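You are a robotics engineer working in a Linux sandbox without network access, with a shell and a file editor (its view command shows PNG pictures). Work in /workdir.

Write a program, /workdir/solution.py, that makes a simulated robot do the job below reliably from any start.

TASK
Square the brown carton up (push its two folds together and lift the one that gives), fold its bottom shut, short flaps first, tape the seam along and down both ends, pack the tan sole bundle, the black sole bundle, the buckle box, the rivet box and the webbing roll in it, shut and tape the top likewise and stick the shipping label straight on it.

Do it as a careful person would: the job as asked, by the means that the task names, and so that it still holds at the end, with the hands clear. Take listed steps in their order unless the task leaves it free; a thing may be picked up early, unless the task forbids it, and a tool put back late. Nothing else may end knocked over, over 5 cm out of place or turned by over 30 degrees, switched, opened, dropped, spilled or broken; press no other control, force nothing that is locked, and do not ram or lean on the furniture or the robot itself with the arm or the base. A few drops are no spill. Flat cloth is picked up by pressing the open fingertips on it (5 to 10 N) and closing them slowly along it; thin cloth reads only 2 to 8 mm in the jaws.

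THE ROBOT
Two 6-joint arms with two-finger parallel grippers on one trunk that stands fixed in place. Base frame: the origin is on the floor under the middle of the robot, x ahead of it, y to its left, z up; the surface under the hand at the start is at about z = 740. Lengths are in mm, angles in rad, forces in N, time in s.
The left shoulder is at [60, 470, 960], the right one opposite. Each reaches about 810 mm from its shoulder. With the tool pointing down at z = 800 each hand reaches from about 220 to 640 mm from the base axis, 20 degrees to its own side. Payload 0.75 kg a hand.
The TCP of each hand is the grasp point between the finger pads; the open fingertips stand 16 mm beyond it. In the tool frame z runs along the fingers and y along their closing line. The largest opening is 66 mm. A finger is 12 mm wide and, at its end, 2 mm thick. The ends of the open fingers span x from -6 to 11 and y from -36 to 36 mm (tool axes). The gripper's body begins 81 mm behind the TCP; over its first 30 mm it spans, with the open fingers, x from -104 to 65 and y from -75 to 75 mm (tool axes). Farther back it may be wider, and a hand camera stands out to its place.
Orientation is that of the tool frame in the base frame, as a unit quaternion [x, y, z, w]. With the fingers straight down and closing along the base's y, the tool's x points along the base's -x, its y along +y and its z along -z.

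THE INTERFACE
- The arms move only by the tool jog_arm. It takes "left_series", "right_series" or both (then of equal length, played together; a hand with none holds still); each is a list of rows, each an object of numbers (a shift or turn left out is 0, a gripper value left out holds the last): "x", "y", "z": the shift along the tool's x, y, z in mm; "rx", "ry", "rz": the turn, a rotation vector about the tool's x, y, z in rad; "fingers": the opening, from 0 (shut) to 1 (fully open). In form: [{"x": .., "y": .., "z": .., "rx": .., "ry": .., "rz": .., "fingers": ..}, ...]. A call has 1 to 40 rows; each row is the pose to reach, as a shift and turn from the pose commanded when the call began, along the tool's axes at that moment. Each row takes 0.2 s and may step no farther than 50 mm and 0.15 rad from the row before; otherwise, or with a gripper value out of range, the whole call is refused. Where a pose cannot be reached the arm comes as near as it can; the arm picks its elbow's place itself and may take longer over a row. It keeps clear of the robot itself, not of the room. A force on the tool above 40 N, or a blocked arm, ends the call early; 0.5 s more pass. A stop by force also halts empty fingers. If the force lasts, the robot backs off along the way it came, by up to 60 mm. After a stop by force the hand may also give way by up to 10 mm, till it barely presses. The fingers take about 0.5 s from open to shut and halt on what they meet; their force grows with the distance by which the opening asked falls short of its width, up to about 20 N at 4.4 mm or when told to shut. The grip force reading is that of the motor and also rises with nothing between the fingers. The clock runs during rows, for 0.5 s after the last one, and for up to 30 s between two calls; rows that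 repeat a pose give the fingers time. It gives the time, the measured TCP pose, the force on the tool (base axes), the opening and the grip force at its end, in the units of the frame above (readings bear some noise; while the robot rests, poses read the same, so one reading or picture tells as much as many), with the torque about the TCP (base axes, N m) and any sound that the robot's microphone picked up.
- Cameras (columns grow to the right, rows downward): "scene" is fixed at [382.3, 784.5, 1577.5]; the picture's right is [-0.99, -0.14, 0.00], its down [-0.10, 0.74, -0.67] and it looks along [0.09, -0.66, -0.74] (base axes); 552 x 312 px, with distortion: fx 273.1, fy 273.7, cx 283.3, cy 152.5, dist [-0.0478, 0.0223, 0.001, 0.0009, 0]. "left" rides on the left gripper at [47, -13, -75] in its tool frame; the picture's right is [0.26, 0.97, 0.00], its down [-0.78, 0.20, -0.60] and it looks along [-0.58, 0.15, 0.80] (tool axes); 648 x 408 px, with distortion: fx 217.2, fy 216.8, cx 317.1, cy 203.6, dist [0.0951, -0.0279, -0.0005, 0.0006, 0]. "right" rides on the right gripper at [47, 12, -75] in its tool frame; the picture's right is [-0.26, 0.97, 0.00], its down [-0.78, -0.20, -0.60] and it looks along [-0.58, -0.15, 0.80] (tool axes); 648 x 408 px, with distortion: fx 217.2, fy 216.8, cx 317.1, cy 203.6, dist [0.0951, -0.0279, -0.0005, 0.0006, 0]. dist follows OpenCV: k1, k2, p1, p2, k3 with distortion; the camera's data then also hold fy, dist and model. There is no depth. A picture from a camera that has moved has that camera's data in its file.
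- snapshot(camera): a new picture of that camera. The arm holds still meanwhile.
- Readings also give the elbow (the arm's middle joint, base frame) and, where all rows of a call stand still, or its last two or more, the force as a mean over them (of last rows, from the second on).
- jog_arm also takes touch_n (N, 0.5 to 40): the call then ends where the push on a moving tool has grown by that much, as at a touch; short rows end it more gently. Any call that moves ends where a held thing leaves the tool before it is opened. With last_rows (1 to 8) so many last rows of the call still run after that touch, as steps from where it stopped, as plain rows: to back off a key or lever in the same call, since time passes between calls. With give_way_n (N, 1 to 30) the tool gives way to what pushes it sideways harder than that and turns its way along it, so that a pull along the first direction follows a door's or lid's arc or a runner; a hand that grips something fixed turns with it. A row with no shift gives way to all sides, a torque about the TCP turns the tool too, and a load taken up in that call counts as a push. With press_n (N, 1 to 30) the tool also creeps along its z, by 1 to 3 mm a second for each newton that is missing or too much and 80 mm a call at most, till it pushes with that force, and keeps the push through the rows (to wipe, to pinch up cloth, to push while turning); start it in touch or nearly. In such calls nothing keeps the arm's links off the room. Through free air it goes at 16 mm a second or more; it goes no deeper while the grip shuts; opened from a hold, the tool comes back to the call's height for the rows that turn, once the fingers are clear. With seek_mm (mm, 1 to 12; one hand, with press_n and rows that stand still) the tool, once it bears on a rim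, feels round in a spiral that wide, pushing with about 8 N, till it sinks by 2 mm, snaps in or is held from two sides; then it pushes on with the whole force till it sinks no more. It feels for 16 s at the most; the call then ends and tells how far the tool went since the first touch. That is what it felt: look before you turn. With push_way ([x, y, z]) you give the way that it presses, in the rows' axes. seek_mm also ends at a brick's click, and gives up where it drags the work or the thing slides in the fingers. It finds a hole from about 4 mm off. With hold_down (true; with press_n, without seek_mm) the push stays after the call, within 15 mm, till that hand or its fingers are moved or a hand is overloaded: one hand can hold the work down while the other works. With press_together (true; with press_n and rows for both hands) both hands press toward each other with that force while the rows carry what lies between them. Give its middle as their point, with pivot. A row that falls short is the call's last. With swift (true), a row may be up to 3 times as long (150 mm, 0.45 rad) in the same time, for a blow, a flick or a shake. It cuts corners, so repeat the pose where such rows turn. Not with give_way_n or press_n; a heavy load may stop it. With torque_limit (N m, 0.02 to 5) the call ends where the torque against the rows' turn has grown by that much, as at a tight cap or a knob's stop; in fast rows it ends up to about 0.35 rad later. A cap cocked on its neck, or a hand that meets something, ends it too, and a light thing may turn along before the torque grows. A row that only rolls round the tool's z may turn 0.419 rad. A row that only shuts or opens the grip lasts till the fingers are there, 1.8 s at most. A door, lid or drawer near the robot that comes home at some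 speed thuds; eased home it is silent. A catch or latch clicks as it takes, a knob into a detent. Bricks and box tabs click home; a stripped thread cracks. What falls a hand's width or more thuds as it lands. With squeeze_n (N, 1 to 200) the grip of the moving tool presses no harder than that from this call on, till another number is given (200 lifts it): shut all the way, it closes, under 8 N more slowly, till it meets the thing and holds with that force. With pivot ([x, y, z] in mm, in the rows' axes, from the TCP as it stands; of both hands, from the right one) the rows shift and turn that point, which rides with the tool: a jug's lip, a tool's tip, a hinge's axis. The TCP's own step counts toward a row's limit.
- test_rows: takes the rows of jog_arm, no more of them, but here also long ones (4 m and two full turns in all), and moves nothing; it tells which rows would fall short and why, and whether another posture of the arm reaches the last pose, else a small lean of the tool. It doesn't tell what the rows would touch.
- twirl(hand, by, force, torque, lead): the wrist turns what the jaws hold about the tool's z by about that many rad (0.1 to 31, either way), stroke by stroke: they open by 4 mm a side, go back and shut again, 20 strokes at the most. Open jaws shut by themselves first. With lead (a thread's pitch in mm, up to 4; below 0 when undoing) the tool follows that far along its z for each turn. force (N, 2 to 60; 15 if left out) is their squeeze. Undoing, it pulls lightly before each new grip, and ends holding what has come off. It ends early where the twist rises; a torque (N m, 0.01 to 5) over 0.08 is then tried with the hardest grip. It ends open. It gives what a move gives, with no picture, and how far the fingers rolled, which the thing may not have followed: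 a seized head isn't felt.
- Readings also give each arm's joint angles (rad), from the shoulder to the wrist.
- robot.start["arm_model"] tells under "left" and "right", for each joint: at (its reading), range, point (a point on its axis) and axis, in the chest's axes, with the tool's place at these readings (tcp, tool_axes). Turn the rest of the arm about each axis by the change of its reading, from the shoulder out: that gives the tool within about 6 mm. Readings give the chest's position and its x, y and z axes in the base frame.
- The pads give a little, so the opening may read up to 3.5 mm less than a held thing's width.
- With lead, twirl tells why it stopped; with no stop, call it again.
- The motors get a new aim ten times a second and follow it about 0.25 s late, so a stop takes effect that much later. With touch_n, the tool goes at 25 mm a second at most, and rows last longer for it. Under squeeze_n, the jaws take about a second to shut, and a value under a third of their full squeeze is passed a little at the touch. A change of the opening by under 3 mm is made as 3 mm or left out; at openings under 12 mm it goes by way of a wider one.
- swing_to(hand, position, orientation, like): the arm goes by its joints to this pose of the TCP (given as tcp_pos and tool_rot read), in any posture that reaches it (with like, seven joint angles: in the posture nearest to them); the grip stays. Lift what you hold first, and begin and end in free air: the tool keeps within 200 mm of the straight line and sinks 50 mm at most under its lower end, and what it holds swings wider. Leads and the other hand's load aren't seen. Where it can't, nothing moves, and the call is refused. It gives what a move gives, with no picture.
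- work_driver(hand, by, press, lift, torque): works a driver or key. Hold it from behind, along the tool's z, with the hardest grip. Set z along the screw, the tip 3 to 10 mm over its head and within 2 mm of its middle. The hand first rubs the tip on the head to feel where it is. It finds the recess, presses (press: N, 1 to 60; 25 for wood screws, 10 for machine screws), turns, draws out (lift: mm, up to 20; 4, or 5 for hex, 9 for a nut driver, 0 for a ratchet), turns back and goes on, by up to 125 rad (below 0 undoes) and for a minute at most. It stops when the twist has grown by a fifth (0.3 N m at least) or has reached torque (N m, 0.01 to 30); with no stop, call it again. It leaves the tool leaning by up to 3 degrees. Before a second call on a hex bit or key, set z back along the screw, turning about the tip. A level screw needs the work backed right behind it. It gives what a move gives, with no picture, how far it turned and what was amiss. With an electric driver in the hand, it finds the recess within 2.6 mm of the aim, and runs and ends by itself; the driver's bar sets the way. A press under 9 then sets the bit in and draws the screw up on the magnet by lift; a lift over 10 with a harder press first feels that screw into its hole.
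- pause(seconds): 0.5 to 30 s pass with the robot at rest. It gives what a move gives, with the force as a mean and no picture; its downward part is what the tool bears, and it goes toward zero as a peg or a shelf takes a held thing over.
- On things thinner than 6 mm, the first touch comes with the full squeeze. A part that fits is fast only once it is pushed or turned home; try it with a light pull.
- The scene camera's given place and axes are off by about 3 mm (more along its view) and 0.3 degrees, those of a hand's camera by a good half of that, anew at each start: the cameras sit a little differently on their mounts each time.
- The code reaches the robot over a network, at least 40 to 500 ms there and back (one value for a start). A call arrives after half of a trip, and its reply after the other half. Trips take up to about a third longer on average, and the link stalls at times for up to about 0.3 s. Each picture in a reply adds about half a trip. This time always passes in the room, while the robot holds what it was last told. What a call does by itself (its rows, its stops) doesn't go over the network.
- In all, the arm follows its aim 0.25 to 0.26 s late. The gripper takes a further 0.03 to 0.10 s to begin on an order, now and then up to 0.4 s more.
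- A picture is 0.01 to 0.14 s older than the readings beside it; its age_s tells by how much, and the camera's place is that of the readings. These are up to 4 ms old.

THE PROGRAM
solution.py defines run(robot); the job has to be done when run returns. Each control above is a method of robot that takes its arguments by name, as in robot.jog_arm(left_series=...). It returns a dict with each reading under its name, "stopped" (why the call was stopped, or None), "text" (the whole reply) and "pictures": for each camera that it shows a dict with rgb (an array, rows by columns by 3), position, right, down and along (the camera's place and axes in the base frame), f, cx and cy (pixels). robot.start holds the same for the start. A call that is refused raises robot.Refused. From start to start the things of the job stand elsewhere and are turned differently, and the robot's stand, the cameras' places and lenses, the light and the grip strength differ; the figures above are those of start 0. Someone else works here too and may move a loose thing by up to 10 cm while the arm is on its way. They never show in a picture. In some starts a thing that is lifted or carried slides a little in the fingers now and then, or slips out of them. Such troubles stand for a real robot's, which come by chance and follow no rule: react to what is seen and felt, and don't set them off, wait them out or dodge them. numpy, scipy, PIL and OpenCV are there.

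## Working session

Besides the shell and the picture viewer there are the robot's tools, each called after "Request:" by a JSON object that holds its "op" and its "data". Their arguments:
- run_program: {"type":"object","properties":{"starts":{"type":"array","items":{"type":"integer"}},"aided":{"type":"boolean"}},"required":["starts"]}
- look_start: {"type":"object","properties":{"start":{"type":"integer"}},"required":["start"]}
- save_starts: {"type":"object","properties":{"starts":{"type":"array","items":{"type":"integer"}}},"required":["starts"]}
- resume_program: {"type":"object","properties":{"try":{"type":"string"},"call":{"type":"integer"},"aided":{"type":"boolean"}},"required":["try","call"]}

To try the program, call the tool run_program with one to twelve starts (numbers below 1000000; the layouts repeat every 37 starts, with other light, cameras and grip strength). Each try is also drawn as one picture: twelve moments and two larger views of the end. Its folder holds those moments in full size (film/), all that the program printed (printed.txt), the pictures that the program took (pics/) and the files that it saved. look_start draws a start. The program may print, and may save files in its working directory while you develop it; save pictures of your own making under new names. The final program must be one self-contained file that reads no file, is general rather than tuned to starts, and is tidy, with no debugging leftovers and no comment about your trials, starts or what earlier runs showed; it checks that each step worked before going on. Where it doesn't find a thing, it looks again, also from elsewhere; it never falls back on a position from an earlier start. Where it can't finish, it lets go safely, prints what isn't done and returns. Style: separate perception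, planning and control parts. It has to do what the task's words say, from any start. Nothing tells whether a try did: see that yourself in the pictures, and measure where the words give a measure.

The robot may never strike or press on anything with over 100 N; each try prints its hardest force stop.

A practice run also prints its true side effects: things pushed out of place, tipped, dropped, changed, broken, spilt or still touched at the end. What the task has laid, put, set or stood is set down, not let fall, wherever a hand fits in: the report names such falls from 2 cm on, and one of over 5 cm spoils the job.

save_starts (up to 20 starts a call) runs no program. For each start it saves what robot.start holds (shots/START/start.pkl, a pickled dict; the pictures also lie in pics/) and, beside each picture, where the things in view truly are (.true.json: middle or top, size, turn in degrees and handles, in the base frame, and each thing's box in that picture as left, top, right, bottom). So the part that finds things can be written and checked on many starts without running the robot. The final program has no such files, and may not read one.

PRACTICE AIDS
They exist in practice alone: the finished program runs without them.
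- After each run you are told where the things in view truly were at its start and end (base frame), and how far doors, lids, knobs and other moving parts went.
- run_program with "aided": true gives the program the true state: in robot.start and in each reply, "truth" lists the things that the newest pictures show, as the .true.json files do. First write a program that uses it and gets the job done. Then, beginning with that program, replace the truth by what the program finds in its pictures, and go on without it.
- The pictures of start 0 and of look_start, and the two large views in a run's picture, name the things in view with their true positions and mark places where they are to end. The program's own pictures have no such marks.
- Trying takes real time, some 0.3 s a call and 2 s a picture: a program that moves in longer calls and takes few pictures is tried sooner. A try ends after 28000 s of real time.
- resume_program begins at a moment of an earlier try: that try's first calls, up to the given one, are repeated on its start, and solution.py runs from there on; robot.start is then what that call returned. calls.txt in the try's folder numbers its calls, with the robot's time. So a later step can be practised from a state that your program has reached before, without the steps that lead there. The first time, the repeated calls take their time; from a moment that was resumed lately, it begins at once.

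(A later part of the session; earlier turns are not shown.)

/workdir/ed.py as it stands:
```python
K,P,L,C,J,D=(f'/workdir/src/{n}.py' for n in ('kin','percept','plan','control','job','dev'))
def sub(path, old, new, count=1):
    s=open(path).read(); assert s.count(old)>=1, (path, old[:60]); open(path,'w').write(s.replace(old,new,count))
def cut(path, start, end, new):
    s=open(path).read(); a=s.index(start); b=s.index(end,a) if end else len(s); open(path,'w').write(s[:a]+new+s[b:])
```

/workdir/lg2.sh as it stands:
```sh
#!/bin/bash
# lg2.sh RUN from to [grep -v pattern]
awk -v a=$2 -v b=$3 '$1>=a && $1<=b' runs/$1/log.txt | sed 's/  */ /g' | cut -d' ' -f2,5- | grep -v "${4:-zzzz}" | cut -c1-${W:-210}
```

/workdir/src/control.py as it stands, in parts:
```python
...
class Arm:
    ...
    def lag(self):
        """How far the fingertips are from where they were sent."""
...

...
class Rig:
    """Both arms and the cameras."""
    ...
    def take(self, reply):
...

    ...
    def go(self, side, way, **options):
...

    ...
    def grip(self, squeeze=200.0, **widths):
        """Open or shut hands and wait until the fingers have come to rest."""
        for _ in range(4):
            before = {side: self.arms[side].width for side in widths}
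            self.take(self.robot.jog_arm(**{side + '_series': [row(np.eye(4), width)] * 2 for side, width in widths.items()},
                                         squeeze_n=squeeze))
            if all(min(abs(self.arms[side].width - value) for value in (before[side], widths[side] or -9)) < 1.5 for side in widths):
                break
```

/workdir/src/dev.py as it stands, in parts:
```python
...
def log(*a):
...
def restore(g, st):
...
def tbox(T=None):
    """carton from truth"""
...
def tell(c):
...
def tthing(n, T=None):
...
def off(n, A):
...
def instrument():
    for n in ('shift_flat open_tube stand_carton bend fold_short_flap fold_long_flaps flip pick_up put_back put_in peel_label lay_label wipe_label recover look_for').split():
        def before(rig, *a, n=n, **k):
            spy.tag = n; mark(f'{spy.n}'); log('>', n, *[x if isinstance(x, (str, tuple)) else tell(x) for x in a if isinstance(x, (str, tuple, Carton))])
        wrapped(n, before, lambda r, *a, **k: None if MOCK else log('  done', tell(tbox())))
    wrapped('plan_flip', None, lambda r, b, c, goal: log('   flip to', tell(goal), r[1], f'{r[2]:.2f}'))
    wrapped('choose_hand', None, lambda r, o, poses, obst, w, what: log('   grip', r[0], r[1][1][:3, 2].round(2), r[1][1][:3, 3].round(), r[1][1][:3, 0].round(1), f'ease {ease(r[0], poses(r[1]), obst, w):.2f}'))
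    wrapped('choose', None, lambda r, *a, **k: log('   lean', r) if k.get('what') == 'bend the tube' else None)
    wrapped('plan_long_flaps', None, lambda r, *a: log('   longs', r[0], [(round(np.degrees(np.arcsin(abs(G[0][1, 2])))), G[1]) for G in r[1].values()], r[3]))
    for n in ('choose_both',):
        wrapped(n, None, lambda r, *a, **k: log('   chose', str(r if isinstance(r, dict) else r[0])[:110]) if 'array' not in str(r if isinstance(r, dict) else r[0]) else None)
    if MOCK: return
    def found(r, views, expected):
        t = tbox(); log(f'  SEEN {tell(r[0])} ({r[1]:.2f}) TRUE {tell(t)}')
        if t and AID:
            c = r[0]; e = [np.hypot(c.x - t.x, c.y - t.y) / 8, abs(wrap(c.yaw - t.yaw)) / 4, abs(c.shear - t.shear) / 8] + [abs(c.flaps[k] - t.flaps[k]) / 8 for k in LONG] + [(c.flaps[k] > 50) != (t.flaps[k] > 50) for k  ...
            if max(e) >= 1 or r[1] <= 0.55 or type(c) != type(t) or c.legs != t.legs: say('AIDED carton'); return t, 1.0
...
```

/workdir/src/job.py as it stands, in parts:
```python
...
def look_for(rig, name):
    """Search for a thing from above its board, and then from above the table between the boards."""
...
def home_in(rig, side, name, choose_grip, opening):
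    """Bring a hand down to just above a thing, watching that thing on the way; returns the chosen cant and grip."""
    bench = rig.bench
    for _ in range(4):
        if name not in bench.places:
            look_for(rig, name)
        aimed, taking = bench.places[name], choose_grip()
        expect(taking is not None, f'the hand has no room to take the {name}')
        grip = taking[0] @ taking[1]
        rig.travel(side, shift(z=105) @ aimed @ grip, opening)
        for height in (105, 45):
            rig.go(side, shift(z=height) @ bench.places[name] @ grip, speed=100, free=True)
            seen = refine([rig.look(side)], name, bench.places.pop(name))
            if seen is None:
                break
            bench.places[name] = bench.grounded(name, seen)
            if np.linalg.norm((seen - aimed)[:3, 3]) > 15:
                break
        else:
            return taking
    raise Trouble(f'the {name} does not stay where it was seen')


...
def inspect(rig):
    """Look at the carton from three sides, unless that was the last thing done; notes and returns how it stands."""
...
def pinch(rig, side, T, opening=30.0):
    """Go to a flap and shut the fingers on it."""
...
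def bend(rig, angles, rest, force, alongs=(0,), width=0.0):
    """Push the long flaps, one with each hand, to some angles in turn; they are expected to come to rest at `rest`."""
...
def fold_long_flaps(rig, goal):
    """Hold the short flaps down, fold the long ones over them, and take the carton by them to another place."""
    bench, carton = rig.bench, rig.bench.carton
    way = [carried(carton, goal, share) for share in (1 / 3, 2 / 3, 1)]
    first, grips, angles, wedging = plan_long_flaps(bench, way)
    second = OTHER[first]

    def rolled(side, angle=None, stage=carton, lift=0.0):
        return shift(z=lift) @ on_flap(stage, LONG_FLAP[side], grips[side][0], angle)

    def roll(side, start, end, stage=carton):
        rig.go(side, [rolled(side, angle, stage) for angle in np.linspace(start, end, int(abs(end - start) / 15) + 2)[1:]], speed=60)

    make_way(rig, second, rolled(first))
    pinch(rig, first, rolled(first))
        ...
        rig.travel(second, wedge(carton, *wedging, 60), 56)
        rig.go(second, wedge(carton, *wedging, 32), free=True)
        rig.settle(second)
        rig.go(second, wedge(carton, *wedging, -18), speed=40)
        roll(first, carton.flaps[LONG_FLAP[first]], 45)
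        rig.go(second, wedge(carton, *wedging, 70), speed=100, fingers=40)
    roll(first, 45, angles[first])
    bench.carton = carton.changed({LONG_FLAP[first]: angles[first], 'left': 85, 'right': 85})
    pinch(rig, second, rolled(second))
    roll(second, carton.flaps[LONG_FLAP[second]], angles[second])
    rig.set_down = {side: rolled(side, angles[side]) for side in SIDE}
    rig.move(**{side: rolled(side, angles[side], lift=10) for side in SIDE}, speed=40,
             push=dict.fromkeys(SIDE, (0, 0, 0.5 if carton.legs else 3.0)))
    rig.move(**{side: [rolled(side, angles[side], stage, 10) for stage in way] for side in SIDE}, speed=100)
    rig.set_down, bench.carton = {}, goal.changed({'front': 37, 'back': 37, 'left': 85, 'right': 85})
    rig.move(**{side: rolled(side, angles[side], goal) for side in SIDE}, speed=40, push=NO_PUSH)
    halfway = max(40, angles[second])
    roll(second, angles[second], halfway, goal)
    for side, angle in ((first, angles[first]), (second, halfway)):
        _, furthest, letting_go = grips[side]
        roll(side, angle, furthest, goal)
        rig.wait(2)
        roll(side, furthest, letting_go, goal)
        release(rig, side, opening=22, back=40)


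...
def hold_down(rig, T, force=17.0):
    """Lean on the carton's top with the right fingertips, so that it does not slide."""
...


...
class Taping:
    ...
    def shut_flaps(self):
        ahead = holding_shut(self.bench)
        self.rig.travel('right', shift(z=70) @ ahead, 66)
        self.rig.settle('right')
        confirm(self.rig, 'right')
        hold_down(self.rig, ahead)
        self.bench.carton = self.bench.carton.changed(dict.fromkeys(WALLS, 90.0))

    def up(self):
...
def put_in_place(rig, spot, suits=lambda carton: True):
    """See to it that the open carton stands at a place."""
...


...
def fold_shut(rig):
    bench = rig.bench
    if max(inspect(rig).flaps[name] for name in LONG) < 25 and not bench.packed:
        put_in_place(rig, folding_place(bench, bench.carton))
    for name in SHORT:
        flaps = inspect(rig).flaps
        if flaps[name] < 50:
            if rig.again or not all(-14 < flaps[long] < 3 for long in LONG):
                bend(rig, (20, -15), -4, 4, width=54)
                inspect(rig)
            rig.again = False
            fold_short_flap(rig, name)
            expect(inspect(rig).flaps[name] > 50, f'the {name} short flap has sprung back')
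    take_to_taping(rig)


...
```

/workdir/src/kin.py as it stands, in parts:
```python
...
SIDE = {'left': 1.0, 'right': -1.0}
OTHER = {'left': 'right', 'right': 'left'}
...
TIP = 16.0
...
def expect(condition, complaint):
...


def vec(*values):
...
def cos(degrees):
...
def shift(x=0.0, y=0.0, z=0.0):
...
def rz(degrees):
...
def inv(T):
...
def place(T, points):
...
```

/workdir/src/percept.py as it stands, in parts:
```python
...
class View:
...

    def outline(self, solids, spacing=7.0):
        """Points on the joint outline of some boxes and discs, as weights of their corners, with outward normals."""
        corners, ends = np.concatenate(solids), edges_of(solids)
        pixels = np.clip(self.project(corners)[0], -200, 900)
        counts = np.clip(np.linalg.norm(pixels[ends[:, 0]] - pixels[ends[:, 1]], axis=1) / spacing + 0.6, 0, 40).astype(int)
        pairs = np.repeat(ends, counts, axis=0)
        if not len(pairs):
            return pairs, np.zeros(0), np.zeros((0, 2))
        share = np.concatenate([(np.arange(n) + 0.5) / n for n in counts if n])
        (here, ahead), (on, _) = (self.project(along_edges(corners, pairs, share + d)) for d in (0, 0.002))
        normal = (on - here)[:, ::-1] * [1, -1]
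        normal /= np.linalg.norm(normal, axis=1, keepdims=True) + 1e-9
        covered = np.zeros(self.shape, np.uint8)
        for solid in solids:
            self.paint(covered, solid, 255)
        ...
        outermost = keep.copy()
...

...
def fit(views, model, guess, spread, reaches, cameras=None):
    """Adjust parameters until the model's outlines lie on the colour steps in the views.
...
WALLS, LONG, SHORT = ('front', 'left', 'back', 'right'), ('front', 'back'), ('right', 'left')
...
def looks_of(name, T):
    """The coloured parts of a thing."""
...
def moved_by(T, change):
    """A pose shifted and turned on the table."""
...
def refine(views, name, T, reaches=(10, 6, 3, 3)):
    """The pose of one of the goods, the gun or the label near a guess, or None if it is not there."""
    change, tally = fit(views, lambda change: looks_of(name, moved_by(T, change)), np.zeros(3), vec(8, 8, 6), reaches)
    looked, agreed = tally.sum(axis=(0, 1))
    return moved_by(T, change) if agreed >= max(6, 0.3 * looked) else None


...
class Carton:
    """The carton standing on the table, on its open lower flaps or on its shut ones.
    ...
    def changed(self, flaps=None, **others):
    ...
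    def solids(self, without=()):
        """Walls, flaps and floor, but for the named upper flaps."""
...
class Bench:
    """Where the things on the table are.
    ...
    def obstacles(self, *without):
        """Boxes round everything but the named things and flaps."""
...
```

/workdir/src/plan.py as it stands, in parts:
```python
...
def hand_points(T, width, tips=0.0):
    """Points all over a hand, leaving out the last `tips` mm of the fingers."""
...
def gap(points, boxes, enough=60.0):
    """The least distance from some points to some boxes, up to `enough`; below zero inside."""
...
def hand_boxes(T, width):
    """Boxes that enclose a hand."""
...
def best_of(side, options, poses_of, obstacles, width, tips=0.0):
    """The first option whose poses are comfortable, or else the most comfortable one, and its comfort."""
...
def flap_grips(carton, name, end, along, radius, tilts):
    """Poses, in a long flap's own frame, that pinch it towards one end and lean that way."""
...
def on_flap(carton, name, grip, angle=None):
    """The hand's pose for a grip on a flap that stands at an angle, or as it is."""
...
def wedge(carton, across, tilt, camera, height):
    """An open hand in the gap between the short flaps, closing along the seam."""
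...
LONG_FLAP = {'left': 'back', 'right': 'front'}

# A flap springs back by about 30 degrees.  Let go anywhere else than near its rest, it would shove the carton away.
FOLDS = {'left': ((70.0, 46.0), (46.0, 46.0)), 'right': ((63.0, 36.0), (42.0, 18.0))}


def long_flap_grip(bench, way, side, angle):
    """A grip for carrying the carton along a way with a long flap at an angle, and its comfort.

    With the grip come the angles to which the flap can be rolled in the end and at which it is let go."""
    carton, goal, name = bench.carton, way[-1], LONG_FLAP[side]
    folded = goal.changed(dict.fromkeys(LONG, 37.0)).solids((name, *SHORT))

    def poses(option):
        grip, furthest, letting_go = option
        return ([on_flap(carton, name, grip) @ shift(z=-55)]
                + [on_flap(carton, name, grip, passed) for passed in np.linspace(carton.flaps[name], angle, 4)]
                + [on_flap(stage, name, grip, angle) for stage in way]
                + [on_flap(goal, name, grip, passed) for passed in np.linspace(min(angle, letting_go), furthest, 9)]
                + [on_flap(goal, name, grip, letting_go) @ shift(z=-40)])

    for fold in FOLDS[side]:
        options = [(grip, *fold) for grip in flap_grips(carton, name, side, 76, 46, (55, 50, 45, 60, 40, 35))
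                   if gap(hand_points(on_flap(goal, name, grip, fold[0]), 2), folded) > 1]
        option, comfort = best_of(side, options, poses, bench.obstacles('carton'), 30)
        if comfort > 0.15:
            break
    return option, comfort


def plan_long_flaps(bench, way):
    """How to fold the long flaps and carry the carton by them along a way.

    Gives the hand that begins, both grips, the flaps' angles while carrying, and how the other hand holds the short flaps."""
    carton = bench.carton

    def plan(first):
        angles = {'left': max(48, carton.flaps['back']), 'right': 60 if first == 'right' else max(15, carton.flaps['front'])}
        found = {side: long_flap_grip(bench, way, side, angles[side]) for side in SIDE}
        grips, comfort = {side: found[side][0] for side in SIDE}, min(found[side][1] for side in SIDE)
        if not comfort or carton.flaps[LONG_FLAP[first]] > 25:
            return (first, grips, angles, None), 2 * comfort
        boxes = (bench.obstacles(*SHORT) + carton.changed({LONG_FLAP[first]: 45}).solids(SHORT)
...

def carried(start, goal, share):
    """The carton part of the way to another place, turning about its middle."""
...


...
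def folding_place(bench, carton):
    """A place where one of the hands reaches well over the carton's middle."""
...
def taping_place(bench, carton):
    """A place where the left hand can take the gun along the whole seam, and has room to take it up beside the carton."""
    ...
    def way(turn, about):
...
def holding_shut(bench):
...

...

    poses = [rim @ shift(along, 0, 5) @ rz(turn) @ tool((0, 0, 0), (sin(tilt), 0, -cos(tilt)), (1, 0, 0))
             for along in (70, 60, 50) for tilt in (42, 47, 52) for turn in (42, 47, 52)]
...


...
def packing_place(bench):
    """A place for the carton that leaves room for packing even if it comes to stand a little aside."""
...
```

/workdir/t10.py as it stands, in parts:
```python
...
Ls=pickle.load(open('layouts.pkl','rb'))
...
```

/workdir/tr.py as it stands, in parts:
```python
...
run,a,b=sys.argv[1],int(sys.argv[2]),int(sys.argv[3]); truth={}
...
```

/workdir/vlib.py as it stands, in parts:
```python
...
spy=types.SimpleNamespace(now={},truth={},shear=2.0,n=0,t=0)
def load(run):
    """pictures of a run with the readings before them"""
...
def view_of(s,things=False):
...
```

```bash
cd /workdir; W=200 ./lg2.sh 084_start166 120 175 "share"; echo ....; W=220 ./lg2.sh 084_start166 365 400 "share\|MOVED"; echo ....;  W=220 ./lg2.sh 084_start157 576 612 
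```

```text
123 SEEN L 418,43 h89.3 sh82 f-3 l1 b5 r2 (0.73) TRUE L 415,44 h88.6 sh79 f-0 l0 b-1 r-0 tilt2 up-1
123 == 2 folding the bottom shut
123 > bend (20, -15)
133 held L 413,50 h97.4 sh67 f11 l-2 b9 r-1 l tip[455 42 977] lag[ 2 2 -4] F[ 9 -4 -1] w55 r tip[371 53 979] lag[-11 7 -3] F[-10 -4 0] w55
136 held L 416,43 h60.2 sh105 f-6 l-1 b-7 r-1 l tip[541 41 979] lag[ 1 2 -3] F[-9 4 -2] w54 r tip[297 45 977] lag[ 0 -1 -5] F[ 6 3 -1] w54
137 done L 418,56 h59.3 sh94 f-1 l-1 b-1 r-1
144 SEEN L 419,55 h58.8 sh94 f-5 l-2 b-1 r-0 (0.75) TRUE L 418,56 h59.3 sh94 f-1 l-1 b-1 r-1
144 > fold_short_flap right
151 grip l tip[373 144 971] lag[ 0 -2 0] F[-1 2 3] w2
156 held L 426,118 h59.6 sh135 f-5 l-1 b-1 r8 tilt3 up4 l tip[374 144 973] lag[ 0 -2 2] F[0 1 5] w2 r tip[355 12 914] lag[10 -5 23] F[ 0 -4 19] w0
158 grip l tip[373 143 971] lag[ 0 -3 0] F[-1 0 1] w18
159 done L 437,110 h67.0 sh95 f-0 l-1 b-1 r7
166 SEEN L 439,107 h67.2 sh95 f-4 l-2 b2 r3 (0.75) TRUE L 437,110 h67.0 sh95 f-0 l-1 b-1 r7
166 TROUBLE the right short flap has sprung back ['fold_shut']
166 > recover
168 grip r tip[ 353 -179 1008] lag[0 0 1] F[4 1 0] w66
170 grip l tip[ 456 285 1023] lag[ 0 0 -2] F[0 0 2] w66
171 done L 437,110 h67.0 sh95 f-0 l-1 b-1 r7
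....
365 INHAND gun [ 1. -4. -2.] tilt 86 w 21.7
366 done L 418,-9 h49.7 sh90 f51 l88 b51 r88
368 gun [-2. 0. 3.] TRUE -1 5
383 roller [-128. 1. -43.] lean 0 lag[-2. 1. -0.] F[-7. -8. -3.] w21.7 TRUE [-133. -5. -40.] lean -1 L 413,0 h51.5 sh89 f64 l88 b66 r89
384 !! heard: rip
384 roller [-111. -4. -41.] lean -1 lag[14. -4. 2.] F[-10. -5. -4.] w22.0 TRUE [-124. -10. -42.] lean 1 L 413,0 h51.6 sh89 f64 l88 b66 r89
385 !! heard: rip
385 roller [-108. -8. -11.] lean -1 lag[17. -8. 9.] F[-2. 6. -7.] w22.2 TRUE [-127. -12. -13.] lean 3 L 413,0 h51.6 sh89 f64 l88 b66 r89
386 roller [-101. -9. 13.] lean -2 lag[24. -9. 11.] F[ 2. 5. -7.] w21.8 TRUE [-113. -13. 13.] lean -0 L 413,-0 h51.7 sh89 f64 l89 b66 r89
387 roller [-104. -2. 16.] lean 3 lag[ 8. -2. -2.] F[-7. -8. -2.] w21.7 TRUE [-115. -7. 18.] lean 4 L 413,-0 h51.7 sh89 f64 l89 b66 r89
388 roller [-104. 3. 20.] lean 5 lag[-8. 3. 1.] F[-6. -8. -2.] w21.7 TRUE [-114. -2. 19.] lean 6 L 413,-0 h51.7 sh89 f64 l89 b66 r89
389 roller [-106. 6. 10.] lean 6 lag[-10. 6. -5.] F[-3. -3. 0.] w21.7 TRUE [-116. -1. 10.] lean 7 L 413,-0 h51.7 sh89 f64 l89 b66 r89
390 roller [-102. 12. 11.] lean 7 lag[-32. 12. -3.] F[-8. -6. 2.] w21.7 TRUE [-111. 6. 11.] lean 8 L 413,-0 h51.7 sh89 f64 l89 b66 r89
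391 roller [-111. 2. 33.] lean 6 lag[-3. 2. 9.] F[ 5. 6. -8.] w21.7 TRUE [-120. -2. 34.] lean 6 L 414,-0 h51.7 sh89 f64 l89 b66 r89
392 roller [-104. 6. 20.] lean 6 lag[-20. 6. 1.] F[-8. -7. -2.] w21.7 TRUE [-113. 2. 20.] lean 6 L 414,-0 h51.7 sh89 f64 l89 b66 r89
393 roller [-102. 9. 10.] lean 6 lag[-18. 9. -4.] F[-7. -5. 2.] w21.7 TRUE [-111. 2. 11.] lean 7 L 414,-0 h51.7 sh89 f64 l89 b66 r89
394 roller [-102. 11. 11.] lean 7 lag[-32. 11. -4.] F[-9. -7. 3.] w21.7 TRUE [-112. 5. 11.] lean 8 L 414,-0 h51.7 sh89 f64 l89 b66 r89
395 roller [-110. 1. 33.] lean 5 lag[-2. 1. 9.] F[ 5. 7. -8.] w21.7 TRUE [-121. -3. 32.] lean 6 L 414,-0 h51.7 sh89 f64 l89 b66 r89
395 TROUBLE the roller does not get over the edge ['tape_seam', 'run', 'up']
395 > recover
398 grip r tip[464 41 986] lag[ 1 -1 0] F[ 1 0 -2] w66
400 INHAND gun [ 5. -1. -0.] tilt 92 w 21.7
400 held L 411,-5 h53.6 sh89 f51 l88 b51 r88 l tip[ 341 -119 1130] lag[-7 -1 10] F[-1 4 -7] w22 r tip[ 472 3 1016] lag[ 1 -1 0] F[6 6 1] w66
400 > put_back left
....
578 SEEN U 354,7 h85.5 sh91 f-5 l73 b-12 r73 (0.76) TRUE U 350,8 h85.3 sh91 f-5 l77 b-12 r77
578 > fold_long_flaps U 385,22 h44.2 sh91 f60 l60 b60 r60
578 longs right [(55, 70.0), (50, 63.0)] (-24.0, 7, 1)
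583 share right 0.98 
583 share scene 1.00 U 350,8 h85.3 sh91 f-5 l77 b-12 r77
586 grip r tip[262 -63 891] lag[0 0 2] F[-3 -5 1] w2
602 share left 0.87 
602 share scene 1.00 U 342,14 h90.5 sh91 f58 l87 b-15 r88
605 grip l tip[490 109 902] lag[39 32 14] F[ 7 14 11] w0
605 TROUBLE the left hand has missed the flap ['fold_shut', 'take_to_taping', 'fold_long_flaps', 'pinch']
605 > recover
606 !! stops so far: 1 / stopped in row 1 (left hand): the arm was blocked; the commanded pose is now the measured one
607 grip r tip[303 -70 867] lag[-1 0 1] F[-2 -1 2] w19
609 grip l tip[492 109 901] lag[ 0 0 -1] F[ 1 -1 -1] w16
610 done U 362,-7 h98.0 sh90 f33 l85 b-12 r86
```

```bash
cd /workdir; cat tr.py | head -30; python3 - <<'E'
from vlib import *
lg=pickle.load(open('runs/084_start166/log.pkl','rb')); truth={}
for e in lg:
    r=e['reply']; now={t['name']:t for t in r.get('truth',[])}; truth=dict(truth,**now); spy.now,spy.truth=now,truth
    if (368<=e['n']<=384 or 855<=e['n']<=872 or 470<=e['n']<=0) and e['state']:
        g=Rig(types.SimpleNamespace(start=r)) if 'left_joint angles' in r else None
        if g:
            restore(g,e['state']); g.take(r); a=g.arms['right']; c=tbox()
            print(e['n'],tell(c),'tips',[place(inv(c.rim)@a.pose,(0,y,TIP)).round() for y in (-33,33)] if c else '','lag',a.lag.round(),'F',a.force.round(), tell(g.bench.carton))
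E
```

```text
"""tr.py RUN from to: true carton and hand lags per call"""
from vlib import *
run,a,b=sys.argv[1],int(sys.argv[2]),int(sys.argv[3]); truth={}
for e in pickle.load(open(f'/workdir/runs/{run}/log.pkl','rb')):
    r=e['reply']; spy.now={t['name']:t for t in r.get('truth',[])}; spy.truth.update(spy.now)
    if a<=e['n']<=b and e['name']!='snapshot' and e['state']:
        g=Rig(types.SimpleNamespace(start=r)); restore(g,e['state']); g.take(r)
        print(e['n'],*[f'{h[0]}{tip_of(A.pose).round().astype(int)}{A.lag.round().astype(int)}F{A.force.round().astype(int)}w{A.width:.0f}'.replace('  ',' ').replace('[ ','[') for h,A in g.arms.items() if h[0] in (sys.argv[4:] or ['lr'])[0]],tell(tbox()))
369 L 418,-9 h49.6 sh90 f51 l88 b51 r88 tips [array([42., 15., 77.]), array([ 94., -26.,  77.])] lag [ 3. -3.  2.] F [-8. -6. -2.] L 418,-12 h50.7 sh90 f50 l85 b51 r85
370 L 418,-9 h49.6 sh90 f51 l88 b51 r88 tips [array([43., 16., 77.]), array([ 95., -24.,  77.])] lag [ 3. -1.  2.] F [-7. -5. -2.] L 418,-12 h50.7 sh90 f50 l85 b51 r85
371 L 418,-9 h49.6 sh90 f51 l88 b51 r88 tips [array([41., 20., 73.]), array([ 94., -20.,  72.])] lag [-1.  0. -3.] F [-7. -6. -2.] L 418,-12 h50.7 sh90 f50 l85 b51 r85
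372 L 418,-9 h49.6 sh90 f51 l88 b51 r88 tips [array([44., 19., 73.]), array([ 96., -21.,  73.])] lag [ 1.  1. -2.] F [9. 6. 1.] L 418,-12 h50.7 sh90 f50 l85 b51 r85
375 L 412,-2 h50.2 sh90 f59 l88 b56 r88 tips [array([43., 10., 40.]), array([ 95., -31.,  40.])] lag [ 2.  3. 23.] F [ 3. -1. 12.] L 418,-12 h50.7 sh90 f50 l85 b51 r85
376 L 414,-1 h51.3 sh89 f61 l88 b60 r88 tips [array([44.,  8., 37.]), array([ 95., -34.,  39.])] lag [ 5.  3. 33.] F [ 2. -1. 13.] L 418,-12 h50.7 sh90 f50 l85 b51 r85
377 L 413,0 h51.5 sh89 f64 l88 b66 r89 tips [array([44.,  5., 32.]), array([ 94., -38.,  33.])] lag [ 6.  2. 27.] F [-3. -2. 27.] L 418,-12 h50.7 sh90 f50 l85 b51 r85
378 L 413,0 h51.5 sh89 f64 l88 b66 r89 tips [array([44.,  6., 32.]), array([ 94., -37.,  33.])] lag [ 6.  3. 28.] F [-1. -2. 26.] L 418,-12 h50.7 sh90 f90 l90 b90 r90
379 L 413,0 h51.5 sh89 f64 l88 b66 r89 tips [array([44.,  6., 32.]), array([ 94., -37.,  33.])] lag [ 6.  3. 28.] F [-1. -2. 28.] L 418,-12 h50.7 sh90 f90 l90 b90 r90
380 L 413,0 h51.5 sh89 f64 l88 b66 r89 tips [array([44.,  6., 32.]), array([ 94., -37.,  33.])] lag [ 6.  3. 28.] F [-2. -2. 28.] L 418,-12 h50.7 sh90 f90 l90 b90 r90
381 L 413,0 h51.5 sh89 f64 l88 b66 r89 tips [array([44.,  6., 32.]), array([ 94., -37.,  33.])] lag [ 6.  3. 28.] F [-2. -1. 27.] L 418,-12 h50.7 sh90 f90 l90 b90 r90
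382 L 413,0 h51.5 sh89 f64 l88 b66 r89 tips [array([44.,  6., 32.]), array([ 94., -37.,  33.])] lag [ 6.  3. 28.] F [-1. -3. 28.] L 418,-12 h50.7 sh90 f90 l90 b90 r90
383 L 413,0 h51.5 sh89 f64 l88 b66 r89 tips [array([44.,  6., 32.]), array([ 94., -37.,  33.])] lag [ 6.  3. 28.] F [-1. -2. 27.] L 418,-12 h50.7 sh90 f90 l90 b90 r90
384 L 413,0 h51.6 sh89 f64 l88 b66 r89 tips [array([44.,  6., 32.]), array([ 94., -37.,  33.])] lag [ 6.  3. 28.] F [-0. -2. 27.] L 418,-12 h50.7 sh90 f90 l90 b90 r90
855 U 417,-16 h48.6 sh91 f51 l88 b51 r88 tips [array([-234., -117.,   56.]), array([-211.,  -98.,  115.])] lag [-1. -1. -1.] F [ 1.  1. -2.] U 418,-19 h49.4 sh91 f49 l85 b52 r85
856 U 417,-16 h48.6 sh91 f51 l88 b51 r88 tips [array([ -6., 139., 205.]), array([  4., 150., 270.])] lag [-4. -0.  2.] F [-3. -3. -0.] U 418,-19 h49.4 sh91 f49 l85 b52 r85
858 U 417,-16 h48.6 sh91 f51 l88 b51 r88 tips [array([42., 16., 78.]), array([ 94., -24.,  78.])] lag [ 2. -2.  3.] F [-6. -5. -2.] U 418,-19 h49.4 sh91 f49 l85 b52 r85
859 U 417,-16 h48.6 sh91 f51 l88 b51 r88 tips [array([43., 19., 76.]), array([ 95., -21.,  76.])] lag [0. 1. 1.] F [-6. -4.  1.] U 418,-19 h49.4 sh91 f49 l85 b52 r85
862 U 415,-10 h50.7 sh91 f59 l88 b55 r88 tips [array([47.,  9., 40.]), array([ 97., -33.,  41.])] lag [ 7.  3. 23.] F [-2. -6. 16.] U 418,-19 h49.4 sh91 f49 l85 b52 r85
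863 U 417,-8 h51.0 sh91 f59 l88 b56 r88 tips [array([47., 10., 39.]), array([ 97., -33.,  40.])] lag [ 7.  5. 35.] F [-1. -7. 19.] U 418,-19 h49.4 sh91 f49 l85 b52 r85
864 U 417,-7 h51.6 sh91 f66 l89 b66 r89 tips [array([47.,  5., 30.]), array([ 96., -39.,  32.])] lag [11.  3. 26.] F [ 2. -2. 31.] U 418,-19 h49.4 sh91 f49 l85 b52 r85
865 U 417,-7 h51.6 sh91 f66 l89 b66 r89 tips [array([47.,  5., 31.]), array([ 96., -39.,  32.])] lag [11.  4. 26.] F [-2. -3. 31.] U 418,-19 h49.4 sh91 f90 l90 b90 r90
866 U 417,-7 h51.6 sh91 f66 l89 b66 r89 tips [array([47.,  5., 31.]), array([ 96., -39.,  32.])] lag [11.  4. 26.] F [-2. -4. 30.] U 418,-19 h49.4 sh91 f90 l90 b90 r90
867 U 417,-7 h51.6 sh91 f66 l89 b66 r89 tips [array([46.,  5., 30.]), array([ 95., -39.,  31.])] lag [10.  3. 25.] F [-1. -3. 31.] U 418,-19 h49.4 sh91 f90 l90 b90 r90
868 U 417,-7 h51.6 sh91 f66 l89 b66 r89 tips [array([46.,  5., 30.]), array([ 95., -39.,  31.])] lag [10.  3. 25.] F [-1. -3. 31.] U 418,-19 h49.4 sh91 f90 l90 b90 r90
869 U 417,-7 h51.6 sh91 f66 l89 b66 r89 tips [array([46.,  5., 30.]), array([ 95., -39.,  31.])] lag [10.  3. 25.] F [-1. -4. 31.] U 418,-19 h49.4 sh91 f90 l90 b90 r90
870 U 417,-7 h51.6 sh91 f66 l89 b66 r89 tips [array([46.,  5., 30.]), array([ 95., -39.,  31.])] lag [10.  3. 25.] F [-1. -4. 31.] U 418,-19 h49.4 sh91 f90 l90 b90 r90
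871 U 417,-7 h51.6 sh91 f66 l89 b66 r89 tips [array([46.,  5., 30.]), array([ 95., -39.,  31.])] lag [10.  3. 25.] F [-1. -3. 30.] U 418,-19 h49.4 sh91 f90 l90 b90 r90
872 U 417,-7 h51.6 sh91 f66 l89 b66 r89 tips [array([46.,  5., 30.]), array([ 95., -39.,  31.])] lag [10.  3. 25.] F [-1. -3. 31.] U 418,-19 h49.4 sh91 f90 l90 b90 r90
```

```bash
cd /workdir; grep -h -B1 "== 2 folding" runs/08[1-4]_start*/log.txt | grep SEEN | sed 's/  */ /g' | cut -d' ' -f5- | cut -c1-130; python3 - <<'E'
from vlib import *
for run in sorted(glob.glob('runs/08[34]_*')):
    lg=pickle.load(open(run+'/log.pkl','rb')); truth={}; was=False
    for e in lg:
        r=e['reply']; now={t['name']:t for t in r.get('truth',[])}; truth=dict(truth,**now); spy.now,spy.truth=now,truth
        if e['state'] and 'left_joint angles' in r and e['name']=='jog_arm':
            A=e['state']['arms']; on=A['right']['push'][2]<-16 and A['left']['holds']=='gun'
            if on and not was:
                g=Rig(types.SimpleNamespace(start=r)); restore(g,e['state']); g.take(r); a=g.arms['right']; c=tbox()
                if a.width>50: print(run[5:],e['n'],tell(c),[place(inv(c.rim)@a.pose,(0,y,TIP)).round().astype(int).tolist() for y in (-33,33)] if c else '','lag',a.lag.round())
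            was=on
E
```

```text
SEEN L 383,-39 h88.4 sh78 f2 l-3 b1 r-1 (0.81) TRUE L 378,-35 h88.2 sh75 f0 l0 b0 r-0
SEEN L 379,-43 h87.4 sh79 f1 l-2 b-1 r-3 (0.85) TRUE L 380,-40 h87.8 sh80 f0 l0 b-0 r-0
SEEN L 383,-43 h88.3 sh80 f2 l-2 b1 r-1 (0.80) TRUE L 385,-46 h87.9 sh80 f0 l0 b0 r0
SEEN L 382,-45 h87.9 sh81 f2 l-2 b-1 r-2 (0.80) TRUE L 388,-46 h87.8 sh80 f0 l0 b-0 r0
SEEN L 383,49 h88.7 sh80 f2 l-0 b2 r0 (0.86) TRUE L 381,51 h88.1 sh79 f0 l0 b0 r0
SEEN L 383,-43 h88.1 sh77 f1 l-2 b1 r2 (0.79) TRUE L 390,-42 h88.2 sh77 f0 l0 b-0 r-0
SEEN L 383,-44 h88.2 sh80 f1 l-1 b0 r-0 (0.78) TRUE L 380,-44 h87.8 sh80 f0 l0 b-0 r0
SEEN L 382,-42 h88.1 sh79 f2 l-2 b2 r-0 (0.80) TRUE L 376,-42 h88.0 sh78 f0 l-0 b0 r-0
SEEN L 380,-46 h87.6 sh80 f2 l-2 b-0 r-0 (0.82) TRUE L 380,-50 h87.2 sh79 f1 l0 b-0 r-0
SEEN L 382,-43 h87.4 sh80 f2 l1 b-1 r-3 (0.86) TRUE L 382,-42 h87.7 sh80 f0 l0 b0 r-0
SEEN L 382,-40 h88.4 sh81 f1 l-3 b1 r-1 (0.86) TRUE L 382,-38 h88.5 sh80 f0 l-0 b0 r0
SEEN L 383,48 h88.1 sh79 f1 l-3 b-0 r-0 (0.79) TRUE L 382,45 h87.9 sh79 f0 l-0 b0 r-0
SEEN L 383,45 h88.3 sh81 f1 l-1 b2 r0 (0.77) TRUE L 380,47 h88.3 sh80 f0 l-0 b0 r0
SEEN L 388,57 h87.7 sh81 f1 l-3 b1 r-1 (0.86) TRUE L 386,61 h88.4 sh80 f0 l-0 b0 r-0
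SEEN L 421,44 h87.8 sh82 f-2 l-0 b2 r2 (0.75) TRUE L 420,48 h88.1 sh80 f-0 l0 b-1 r0 tilt2 up-1
SEEN L 380,-43 h87.4 sh80 f1 l-1 b-1 r-1 (0.86) TRUE L 378,-47 h87.4 sh79 f0 l0 b0 r0
SEEN L 380,-42 h87.9 sh80 f1 l-1 b-1 r-3 (0.84) TRUE L 380,-42 h88.1 sh80 f1 l0 b-0 r-0
SEEN L 378,46 h87.3 sh78 f1 l3 b1 r-0 (0.78) TRUE L 377,46 h88.1 sh80 f0 l0 b-0 r-0
SEEN L 383,44 h88.0 sh79 f1 l-3 b-0 r-4 (0.85) TRUE L 380,45 h88.1 sh79 f0 l0 b1 r0
SEEN L 382,-47 h88.4 sh81 f1 l-3 b0 r-1 (0.79) TRUE L 386,-47 h88.1 sh80 f0 l-0 b0 r-0
SEEN L 418,43 h89.3 sh82 f-3 l1 b5 r2 (0.73) TRUE L 415,44 h88.6 sh79 f-0 l0 b-1 r-0 tilt2 up-1
SEEN L 381,48 h88.1 sh81 f2 l-1 b0 r-1 (0.82) TRUE L 380,51 h87.9 sh80 f0 l-0 b0 r0
SEEN L 384,-31 h88.9 sh81 f-0 l-1 b1 r-0 (0.75) TRUE L 389,-32 h88.2 sh80 f0 l0 b-0 r-0
SEEN L 381,-41 h88.1 sh79 f1 l-2 b-0 r-1 (0.79) TRUE L 377,-46 h88.2 sh78 f1 l-1 b-0 r0
SEEN L 381,-42 h88.2 sh77 f1 l1 b1 r-0 (0.72) TRUE L 381,-42 h87.6 sh77 f1 l0 b0 r0
SEEN L 384,-43 h87.8 sh80 f1 l-1 b1 r-1 (0.86) TRUE L 385,-46 h87.3 sh80 f0 l0 b0 r0
083_start117 286 L 386,-8 h47.1 sh90 f90 l90 b90 r90 [[47, 35, 3], [92, -13, 4]] lag [-5.  6. -2.]
083_start117 663 U 386,-14 h49.2 sh90 f90 l90 b90 r90 [[43, 27, 2], [88, -21, 2]] lag [-3.  0. -3.]
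083_start117 734 U 385,-15 h49.1 sh90 f90 l90 b90 r90 [[44, 24, 2], [89, -24, 2]] lag [-1. -1. -3.]
083_start118 255 L 386,21 h47.9 sh90 f90 l90 b90 r90 [[31, 32, 5], [76, -16, 5]] lag [-3.  3.  0.]
083_start118 634 U 384,28 h49.3 sh90 f90 l90 b90 r90 [[51, 33, 5], [96, -15, 5]] lag [-4.  5.  0.]
083_start120 250 L 367,12 h47.4 sh90 f90 l90 b90 r90 [[49, 30, 3], [95, -17, 3]] lag [-4.  4. -2.]
083_start125 282 L 384,68 h47.1 sh90 f90 l90 b90 r90 [[45, 21, 6], [90, -28, 6]] lag [-2.  3.  1.]
083_start125 668 U 384,70 h48.3 sh90 f90 l90 b90 r90 [[25, 30, 5], [70, -18, 6]] lag [-7.  7.  0.]
083_start129 290 L 424,-10 h50.3 sh89 f90 l90 b90 r90 [[26, 33, 5], [72, -15, 5]] lag [-5.  6. -0.]
083_start129 346 L 424,-10 h50.6 sh89 f90 l90 b90 r90 [[25, 23, 5], [70, -26, 5]] lag [-1. -1.  0.]
083_start129 398 L 424,-9 h50.4 sh89 f90 l90 b90 r90 [[26, 21, 5], [71, -27, 5]] lag [ 2. -1. -0.]
083_start130 242 L 381,-43 h44.7 sh89 f90 l90 b90 r90 [[54, 32, 4], [99, -15, 5]] lag [-1.  4. -0.]
083_start130 673 U 385,-38 h44.9 sh90 f90 l90 b90 r90 [[51, 28, 4], [97, -19, 4]] lag [-2.  2. -1.]
083_start133 248 L 384,-15 h47.8 sh90 f90 l90 b90 r90 [[46, 29, 4], [91, -19, 4]] lag [-2.  2. -1.]
083_start133 636 U 383,-17 h48.5 sh90 f90 l90 b90 r90 [[47, 26, 3], [92, -22, 3]] lag [-2.  1. -2.]
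083_start139 250 L 382,17 h48.2 sh88 f90 l90 b90 r90 [[31, 35, 3], [75, -14, 3]] lag [-6.  5. -2.]
083_start139 632 U 385,11 h47.6 sh91 f90 l90 b90 r90 [[48, 27, 2], [93, -21, 2]] lag [-3.  2. -3.]
084_start157 263 L 385,21 h47.5 sh89 f90 l90 b90 r90 [[48, 26, 2], [93, -23, 2]] lag [-1.  0. -3.]
084_start157 705 U 384,28 h48.0 sh90 f90 l90 b90 r90 [[48, 25, 1], [93, -24, 1]] lag [-2.  1. -4.]
084_start160 243 L 390,-19 h45.7 sh90 f90 l90 b90 r90 [[44, 31, 4], [88, -17, 4]] lag [-0.  2. -1.]
084_start166 377 L 413,0 h51.5 sh89 f64 l88 b66 r89 [[44, 5, 32], [94, -38, 33]] lag [ 6.  2. 27.]
084_start166 494 L 415,-10 h47.4 sh88 f90 l90 b90 r90 [[43, 17, 4], [90, -29, 5]] lag [-1. -0. -0.]
084_start166 864 U 417,-7 h51.6 sh91 f66 l89 b66 r89 [[47, 5, 30], [96, -39, 32]] lag [11.  3. 26.]
084_start166 941 U 408,4 h46.7 sh91 f90 l90 b90 r90 [[47, 31, 5], [92, -17, 5]] lag [-5.  7.  0.]
084_start171 276 L 383,-9 h46.8 sh90 f90 l90 b90 r90 [[46, 32, 3], [91, -16, 3]] lag [-5.  6. -2.]
084_start177 269 L 390,-14 h46.7 sh90 f90 l90 b90 r90 [[46, 35, 5], [91, -13, 5]] lag [-1.  3. -0.]
084_start179 293 L 376,-36 h45.7 sh90 f90 l90 b90 r90 [[55, 15, 3], [98, -34, 4]] lag [ 5. -1. -1.]
084_start179 369 L 375,-37 h45.4 sh90 f90 l90 b90 r90 [[51, 24, 2], [96, -24, 2]] lag [-2. -1. -3.]
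084_start182 279 L 385,-16 h46.6 sh89 f90 l90 b90 r90 [[47, 31, 4], [96, -13, 5]] lag [-2.  5. -0.]
084_start183 274 L 386,-38 h45.8 sh90 f90 l90 b90 r90 [[49, 34, 4], [94, -14, 4]] lag [-3.  4. -1.]
```

```bash
cd /workdir; W=150 ./lg2.sh 084_start166 171 290 "share\|grip\|held"; grep -c "> bend (20" runs/08[0-4]_start*/log.txt | tr '\n' ' ' | sed 's/runs\///g; s/\/log.txt//g'
```

```text
171 done L 437,110 h67.0 sh95 f-0 l-1 b-1 r7
176 SEEN L 439,108 h67.5 sh95 f-3 l-3 b2 r-1 (0.77) TRUE L 437,110 h67.0 sh95 f-0 l-1 b-1 r7
176 > stand_carton L 415,45 h88.0 sh95 f-3 l-3 b2 r-1
190 done L 411,46 h88.6 sh90 f-1 l-1 b-1 r7 tilt2 up-1
196 SEEN L 413,44 h89.0 sh92 f-5 l-1 b3 r9 (0.76) TRUE L 411,46 h88.5 sh90 f-1 l-1 b-1 r7 tilt2 up-1
196 > bend (20, -15)
210 done L 407,46 h101.2 sh81 f-1 l-1 b-2 r7 tilt2 up-1
217 SEEN L 409,44 h101.2 sh82 f-5 l-1 b10 r4 (0.79) TRUE L 407,46 h101.1 sh81 f-1 l-1 b-2 r7 tilt2 up-1
217 > fold_short_flap right
236 done L 406,53 h101.3 sh88 f-1 l-1 b-1 r80 tilt2 up-1
243 SEEN L 407,51 h101.4 sh89 f-5 l-1 b5 r73 (0.84) TRUE L 406,53 h101.3 sh88 f-1 l-1 b-1 r80 tilt2 up-1
243 > bend (20, -15)
257 done L 408,52 h93.6 sh92 f-1 l-1 b-1 r80 tilt2 up-1
264 SEEN L 409,51 h93.7 sh93 f-5 l-1 b2 r73 (0.84) TRUE L 408,52 h93.6 sh92 f-1 l-1 b-1 r80 tilt2 up-1
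264 > fold_short_flap left
279 done L 412,54 h93.3 sh92 f-1 l77 b-1 r80 tilt2 up-1
286 SEEN L 413,52 h93.4 sh94 f-4 l73 b2 r73 (0.79) TRUE L 412,54 h93.3 sh92 f-1 l77 b-1 r80 tilt2 up-1
286 > fold_long_flaps L 415,-18 h44.2 sh94 f60 l60 b60 r60
286 longs right [(50, 70.0), (45, 63.0)] (-12.0, 7, -1)
080_start6:0 081_start42:1 081_start56:0 081_start59:1 081_start62:1 081_start65:0 081_start67:3 082_start102:0 082_start104:1 082_start57:1 082_start79:1 082_start93:0 082_start96:1 083_start117:1 083_start118:1 083_start120:0 083_start125:1 083_start129:0 083_start130:1 083_start133:1 083_start139:1 084_start157:1 084_start160:1 084_start166:4 084_start171:1 084_start177:0 084_start179:1 084_start182:0 084_start183:1 
```

```bash
cd /workdir; python3 - <<'E'
from ed import *
sub(J,'''            if rig.again or not all(-14 < flaps[long] < 3 for long in LONG):
                bend(rig, (20, -15), -4, 4, width=54)
                inspect(rig)
''','''            if rig.again or not all(-14 < flaps[long] < (3 if bench.packed else 9) for long in LONG):
                bend(rig, (20, -15), -4, 4, width=54)
                if inspect(rig).legs:
                    put_in_place(rig, folding_place(bench, bench.carton))
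''')
sub(J,'''        hold_down(self.rig, ahead)
''','''        hold_down(self.rig, ahead)
        expect(self.rig.arms['right'].lag[2] < 14, 'the long flaps do not go down')
''')
sub(L,"poses = [rim @ shift(along, 0, 5) @ rz(turn)","poses = [rim @ shift(along, 28 - 33 * cos(turn), 5) @ rz(turn)")
sub(J,'''    for _ in range(4):
        if name not in bench.places:
            look_for(rig, name)
        aimed,''','''    for heights in ((105, 45), (105, 45), (105, 65), (105,)):
        if name not in bench.places:
            look_for(rig, name)
        aimed,''')
sub(J,"        for height in (105, 45):\n","        for height in heights:\n")
sub(P,'''    def outline(self, solids''','''    def brightened(self):
        """The same view with what lies in a hand's shadow as bright as usual."""
        view = copy(self)
        view.light, view.maps = self.light + 0.3, {}
        return view

    def outline(self, solids''')
sub(P,'''    change, tally = fit(views, lambda change: looks_of(name, moved_by(T, change)), np.zeros(3), vec(8, 8, 6), reaches)
    looked, agreed = tally.sum(axis=(0, 1))
    return moved_by(T, change) if agreed >= max(6, 0.3 * looked) else None
''','''    for lit in (views, [view.brightened() for view in views]):
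        change, tally = fit(lit, lambda change: looks_of(name, moved_by(T, change)), np.zeros(3), vec(8, 8, 6), reaches)
        looked, agreed = tally.sum(axis=(0, 1))
        if agreed >= max(6, 0.3 * looked):
            return moved_by(T, change)
    return None
''')
cut(L,"# A flap springs back by about 30","def carried(",'''# A flap springs back by about 30 degrees.  Let go anywhere else than near its rest, it would shove the carton away.
FOLDS = {'left': ((70.0, 46.0), (50.0, 40.0)), 'right': ((63.0, 36.0), (50.0, 24.0))}


def long_flap_grip(bench, way, side, carryings):
    """A grip for carrying the carton along a way by a long flap, and its comfort.

    With the grip come the flap's angles: while carrying, at the furthest afterwards, and on letting go."""
    carton, goal, name = bench.carton, way[-1], LONG_FLAP[side]
    folded = goal.changed(dict.fromkeys(LONG, 37.0)).solids((name, *SHORT))

    def poses(option):
        grip, carrying, furthest, letting_go = option
        return ([on_flap(carton, name, grip) @ shift(z=-55)]
                + [on_flap(carton, name, grip, angle) for angle in np.linspace(carton.flaps[name], carrying, 5)]
                + [on_flap(stage, name, grip, carrying) for stage in way]
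                + [on_flap(goal, name, grip, angle) for angle in np.linspace((carrying, furthest), (furthest, letting_go), 6).T.flat]
                + [on_flap(goal, name, grip, letting_go) @ shift(z=-40)])

    for fold in FOLDS[side]:
        grips = [grip for grip in flap_grips(carton, name, side, 76, 46, (55, 50, 45, 60, 40, 35))
                 if gap(hand_points(on_flap(goal, name, grip, fold[0]), 2), folded) > 1]
        option, comfort = best_of(side, [(grip, max(carrying, carton.flaps[name]), *fold) for carrying in carryings for grip in grips],
                                  poses, bench.obstacles('carton'), 30)
        if comfort > 0.15:
            break
    return option, comfort


def plan_long_flaps(bench, way):
    """How to fold the long flaps and carry the carton by them along a way.

    Gives the hand that begins, both grips, and how the other hand holds the short flaps down meanwhile."""
    carton = bench.carton

    def plan(first):
        carryings = {'left': (48,), 'right': (60,) if first == 'right' else (40, 15)}
        found = {side: long_flap_grip(bench, way, side, carryings[side]) for side in SIDE}
        grips, comfort = {side: found[side][0] for side in SIDE}, min(found[side][1] for side in SIDE)
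        if not comfort or carton.flaps[LONG_FLAP[first]] > 25:
            return (first, grips, None), 2 * comfort
        boxes = (bench.obstacles(*SHORT) + carton.changed({LONG_FLAP[first]: 45}).solids(SHORT)
                 + hand_boxes(on_flap(carton, LONG_FLAP[first], grips[first][0], 45), 0))
        wedging, room = best_of(OTHER[first], [(SIDE[first] * across, tilt, camera) for tilt in (0, 7, 14, 21)
                                               for across in (12, 0, 24, -12, -24) for camera in (1, -1)],
                                lambda option: [wedge(carton, *option, height) for height in (-12, 40, 70)], boxes, 56)
        return (first, grips, wedging), min(comfort, room)

    best, comfort = max(map(plan, SIDE), key=lambda found: found[1])
    expect(comfort > 0, 'the hands have no room to fold the long flaps')
    return best


''')
sub(J,'''    way = [carried(carton, goal, share) for share in (1 / 3, 2 / 3, 1)]
    first, grips, angles, wedging = plan_long_flaps(bench, way)
    second = OTHER[first]
''','''    way = [carried(carton, goal, share) for share in np.linspace(0, 1, 7)[1:]]
    first, grips, wedging = plan_long_flaps(bench, way)
    second, angles = OTHER[first], {side: grips[side][1] for side in SIDE}
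''')
sub(J,"_, furthest, letting_go = grips[side]","furthest, letting_go = grips[side][2:]")
sub(J,"    pinch(rig, second, rolled(second))\n","    pinch(rig, second, rolled(second), 44)\n")
sub(D,"G[1]) for G in r[1].values()], r[3]))","*G[1:3]) for G in r[1].values()], r[2]))")
E
cat > t22.py <<'E'
from t10 import *
for k in (0,5,7,14,18,19,22,9):
  b=Bench(Ls[k]); p=packing_place(b); f=folding_place(b,Carton(0,0,0,90)); print(k,tell(p)[:12],tell(f)[:12],end=' ')
  for c0 in (f,p):
    for h in (80,86,92,100):
        b.carton=c0.changed(dict(left=75,right=75,front=-4,back=-4),yaw=h); g=taping_place(b,b.carton)
        try: r=plan_long_flaps(b,[carried(b.carton,g,s) for s in np.linspace(0,1,7)[1:]]); print(r[0][0]+'/'.join(f"{np.degrees(np.arcsin(abs(G[0][1,2]))):.0f}@{G[1]:.0f}{'*'*int(G[2]<55)}" for G in r[1].values()),end=' ')
        except Trouble: print('NONE',end=' ')
    print('|',end=' ')
  print()
E
time python3 t22.py
python3 - <<'E'
from vlib import *
for run,n in (('084_start182',426),('084_start177',387),('084_start183',420)):
  for s in load(run):
    if abs(s['n']-n)<=2 and s['cam']=='right':
        v=view_of(s); spy.truth=s['truth']; T=tthing('black sole bundle',s['truth'])
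        for TT in (T,T@rz(180)): print(run,s['n'],off('black sole bundle',refine([v],'black sole bundle',TT)))
E
```

```text
0 U 380,-20 h9 L 380,-20 h8 l55@48/40@40 l55@48/40@40 l55@48/40@40 l60@48/40@40 | l55@48/50@40 l55@48/50@40 l55@48/50@40 l60@48/50@40 | 
5 U 380,-45 h9 L 380,-45 h8 l55@48/40@40 l55@48/40@40 l55@48/40@40 l60@48/40@40 | l55@48/50@40 l55@48/50@40 l55@48/50@40 l60@48/50@40 | 
7 U 355,11 h90 L 380,45 h88 r55@48/40@60 r55@48/40@60 r55@48/40@60 r55@48/40@60 | l55@48/50@40 r55@48/50@60 l55@48/50@40 l60@48/50@40 | 
14 U 315,48 h90 L 380,45 h88 r55@48/40@60 r55@48/40@60 r55@48/40@60 r55@48/40@60 | r55@48/40@60 r55@48/50@60 r55@48/50@60 l60@48/50@40 | 
18 U 420,-10 h9 L 420,45 h88 r55@48/45@60 r55@48/45@60 r55@48/45@60 r55@48/50@60 | l55@48/55@40 l55@48/55@40 l55@48/55@40 l55@48/55@40 | 
19 U 380,-45 h9 L 380,-45 h8 l55@48/40@40 l55@48/40@40 l55@48/40@40 NONE | l55@48/50@40 l55@48/50@40 l55@48/50@40 NONE | 
22 U 380,-45 h9 L 380,-45 h8 l55@48/40@40 l55@48/40@40 l55@48/40@40 l60@48/40@40 | l55@48/50@40 l55@48/50@40 l55@48/50@40 l60@48/50@40 | 
9 U 350,8 h90. L 380,45 h88 r55@48/40@60 r55@48/40@60 r55@48/40@60 r55@48/40@60 | l55@48/50@40 l55@48/50@40 l55@48/50@40 l60@48/50@40 | 
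084_start182 424 [0, -1, 0, 0]
084_start182 424 none
084_start182 426 [0, -1, 0, 0]
084_start182 426 none
084_start182 428 [0, -1, 0, 0]
084_start182 428 none
084_start177 385 [1, 0, 0, 0]
084_start177 385 none
084_start177 387 [-6, 0, 0, 0]
084_start177 387 none
084_start177 389 [-5, 0, 0, 0]
084_start177 389 none
084_start183 418 [-1, 2, 0, 0]
084_start183 418 none
084_start183 420 [-1, 3, 0, 0]
084_start183 420 none
084_start183 422 [-1, 2, 0, -1]
084_start183 422 none
real	0m45.383s
user	0m45.030s
sys	0m0.048s
```

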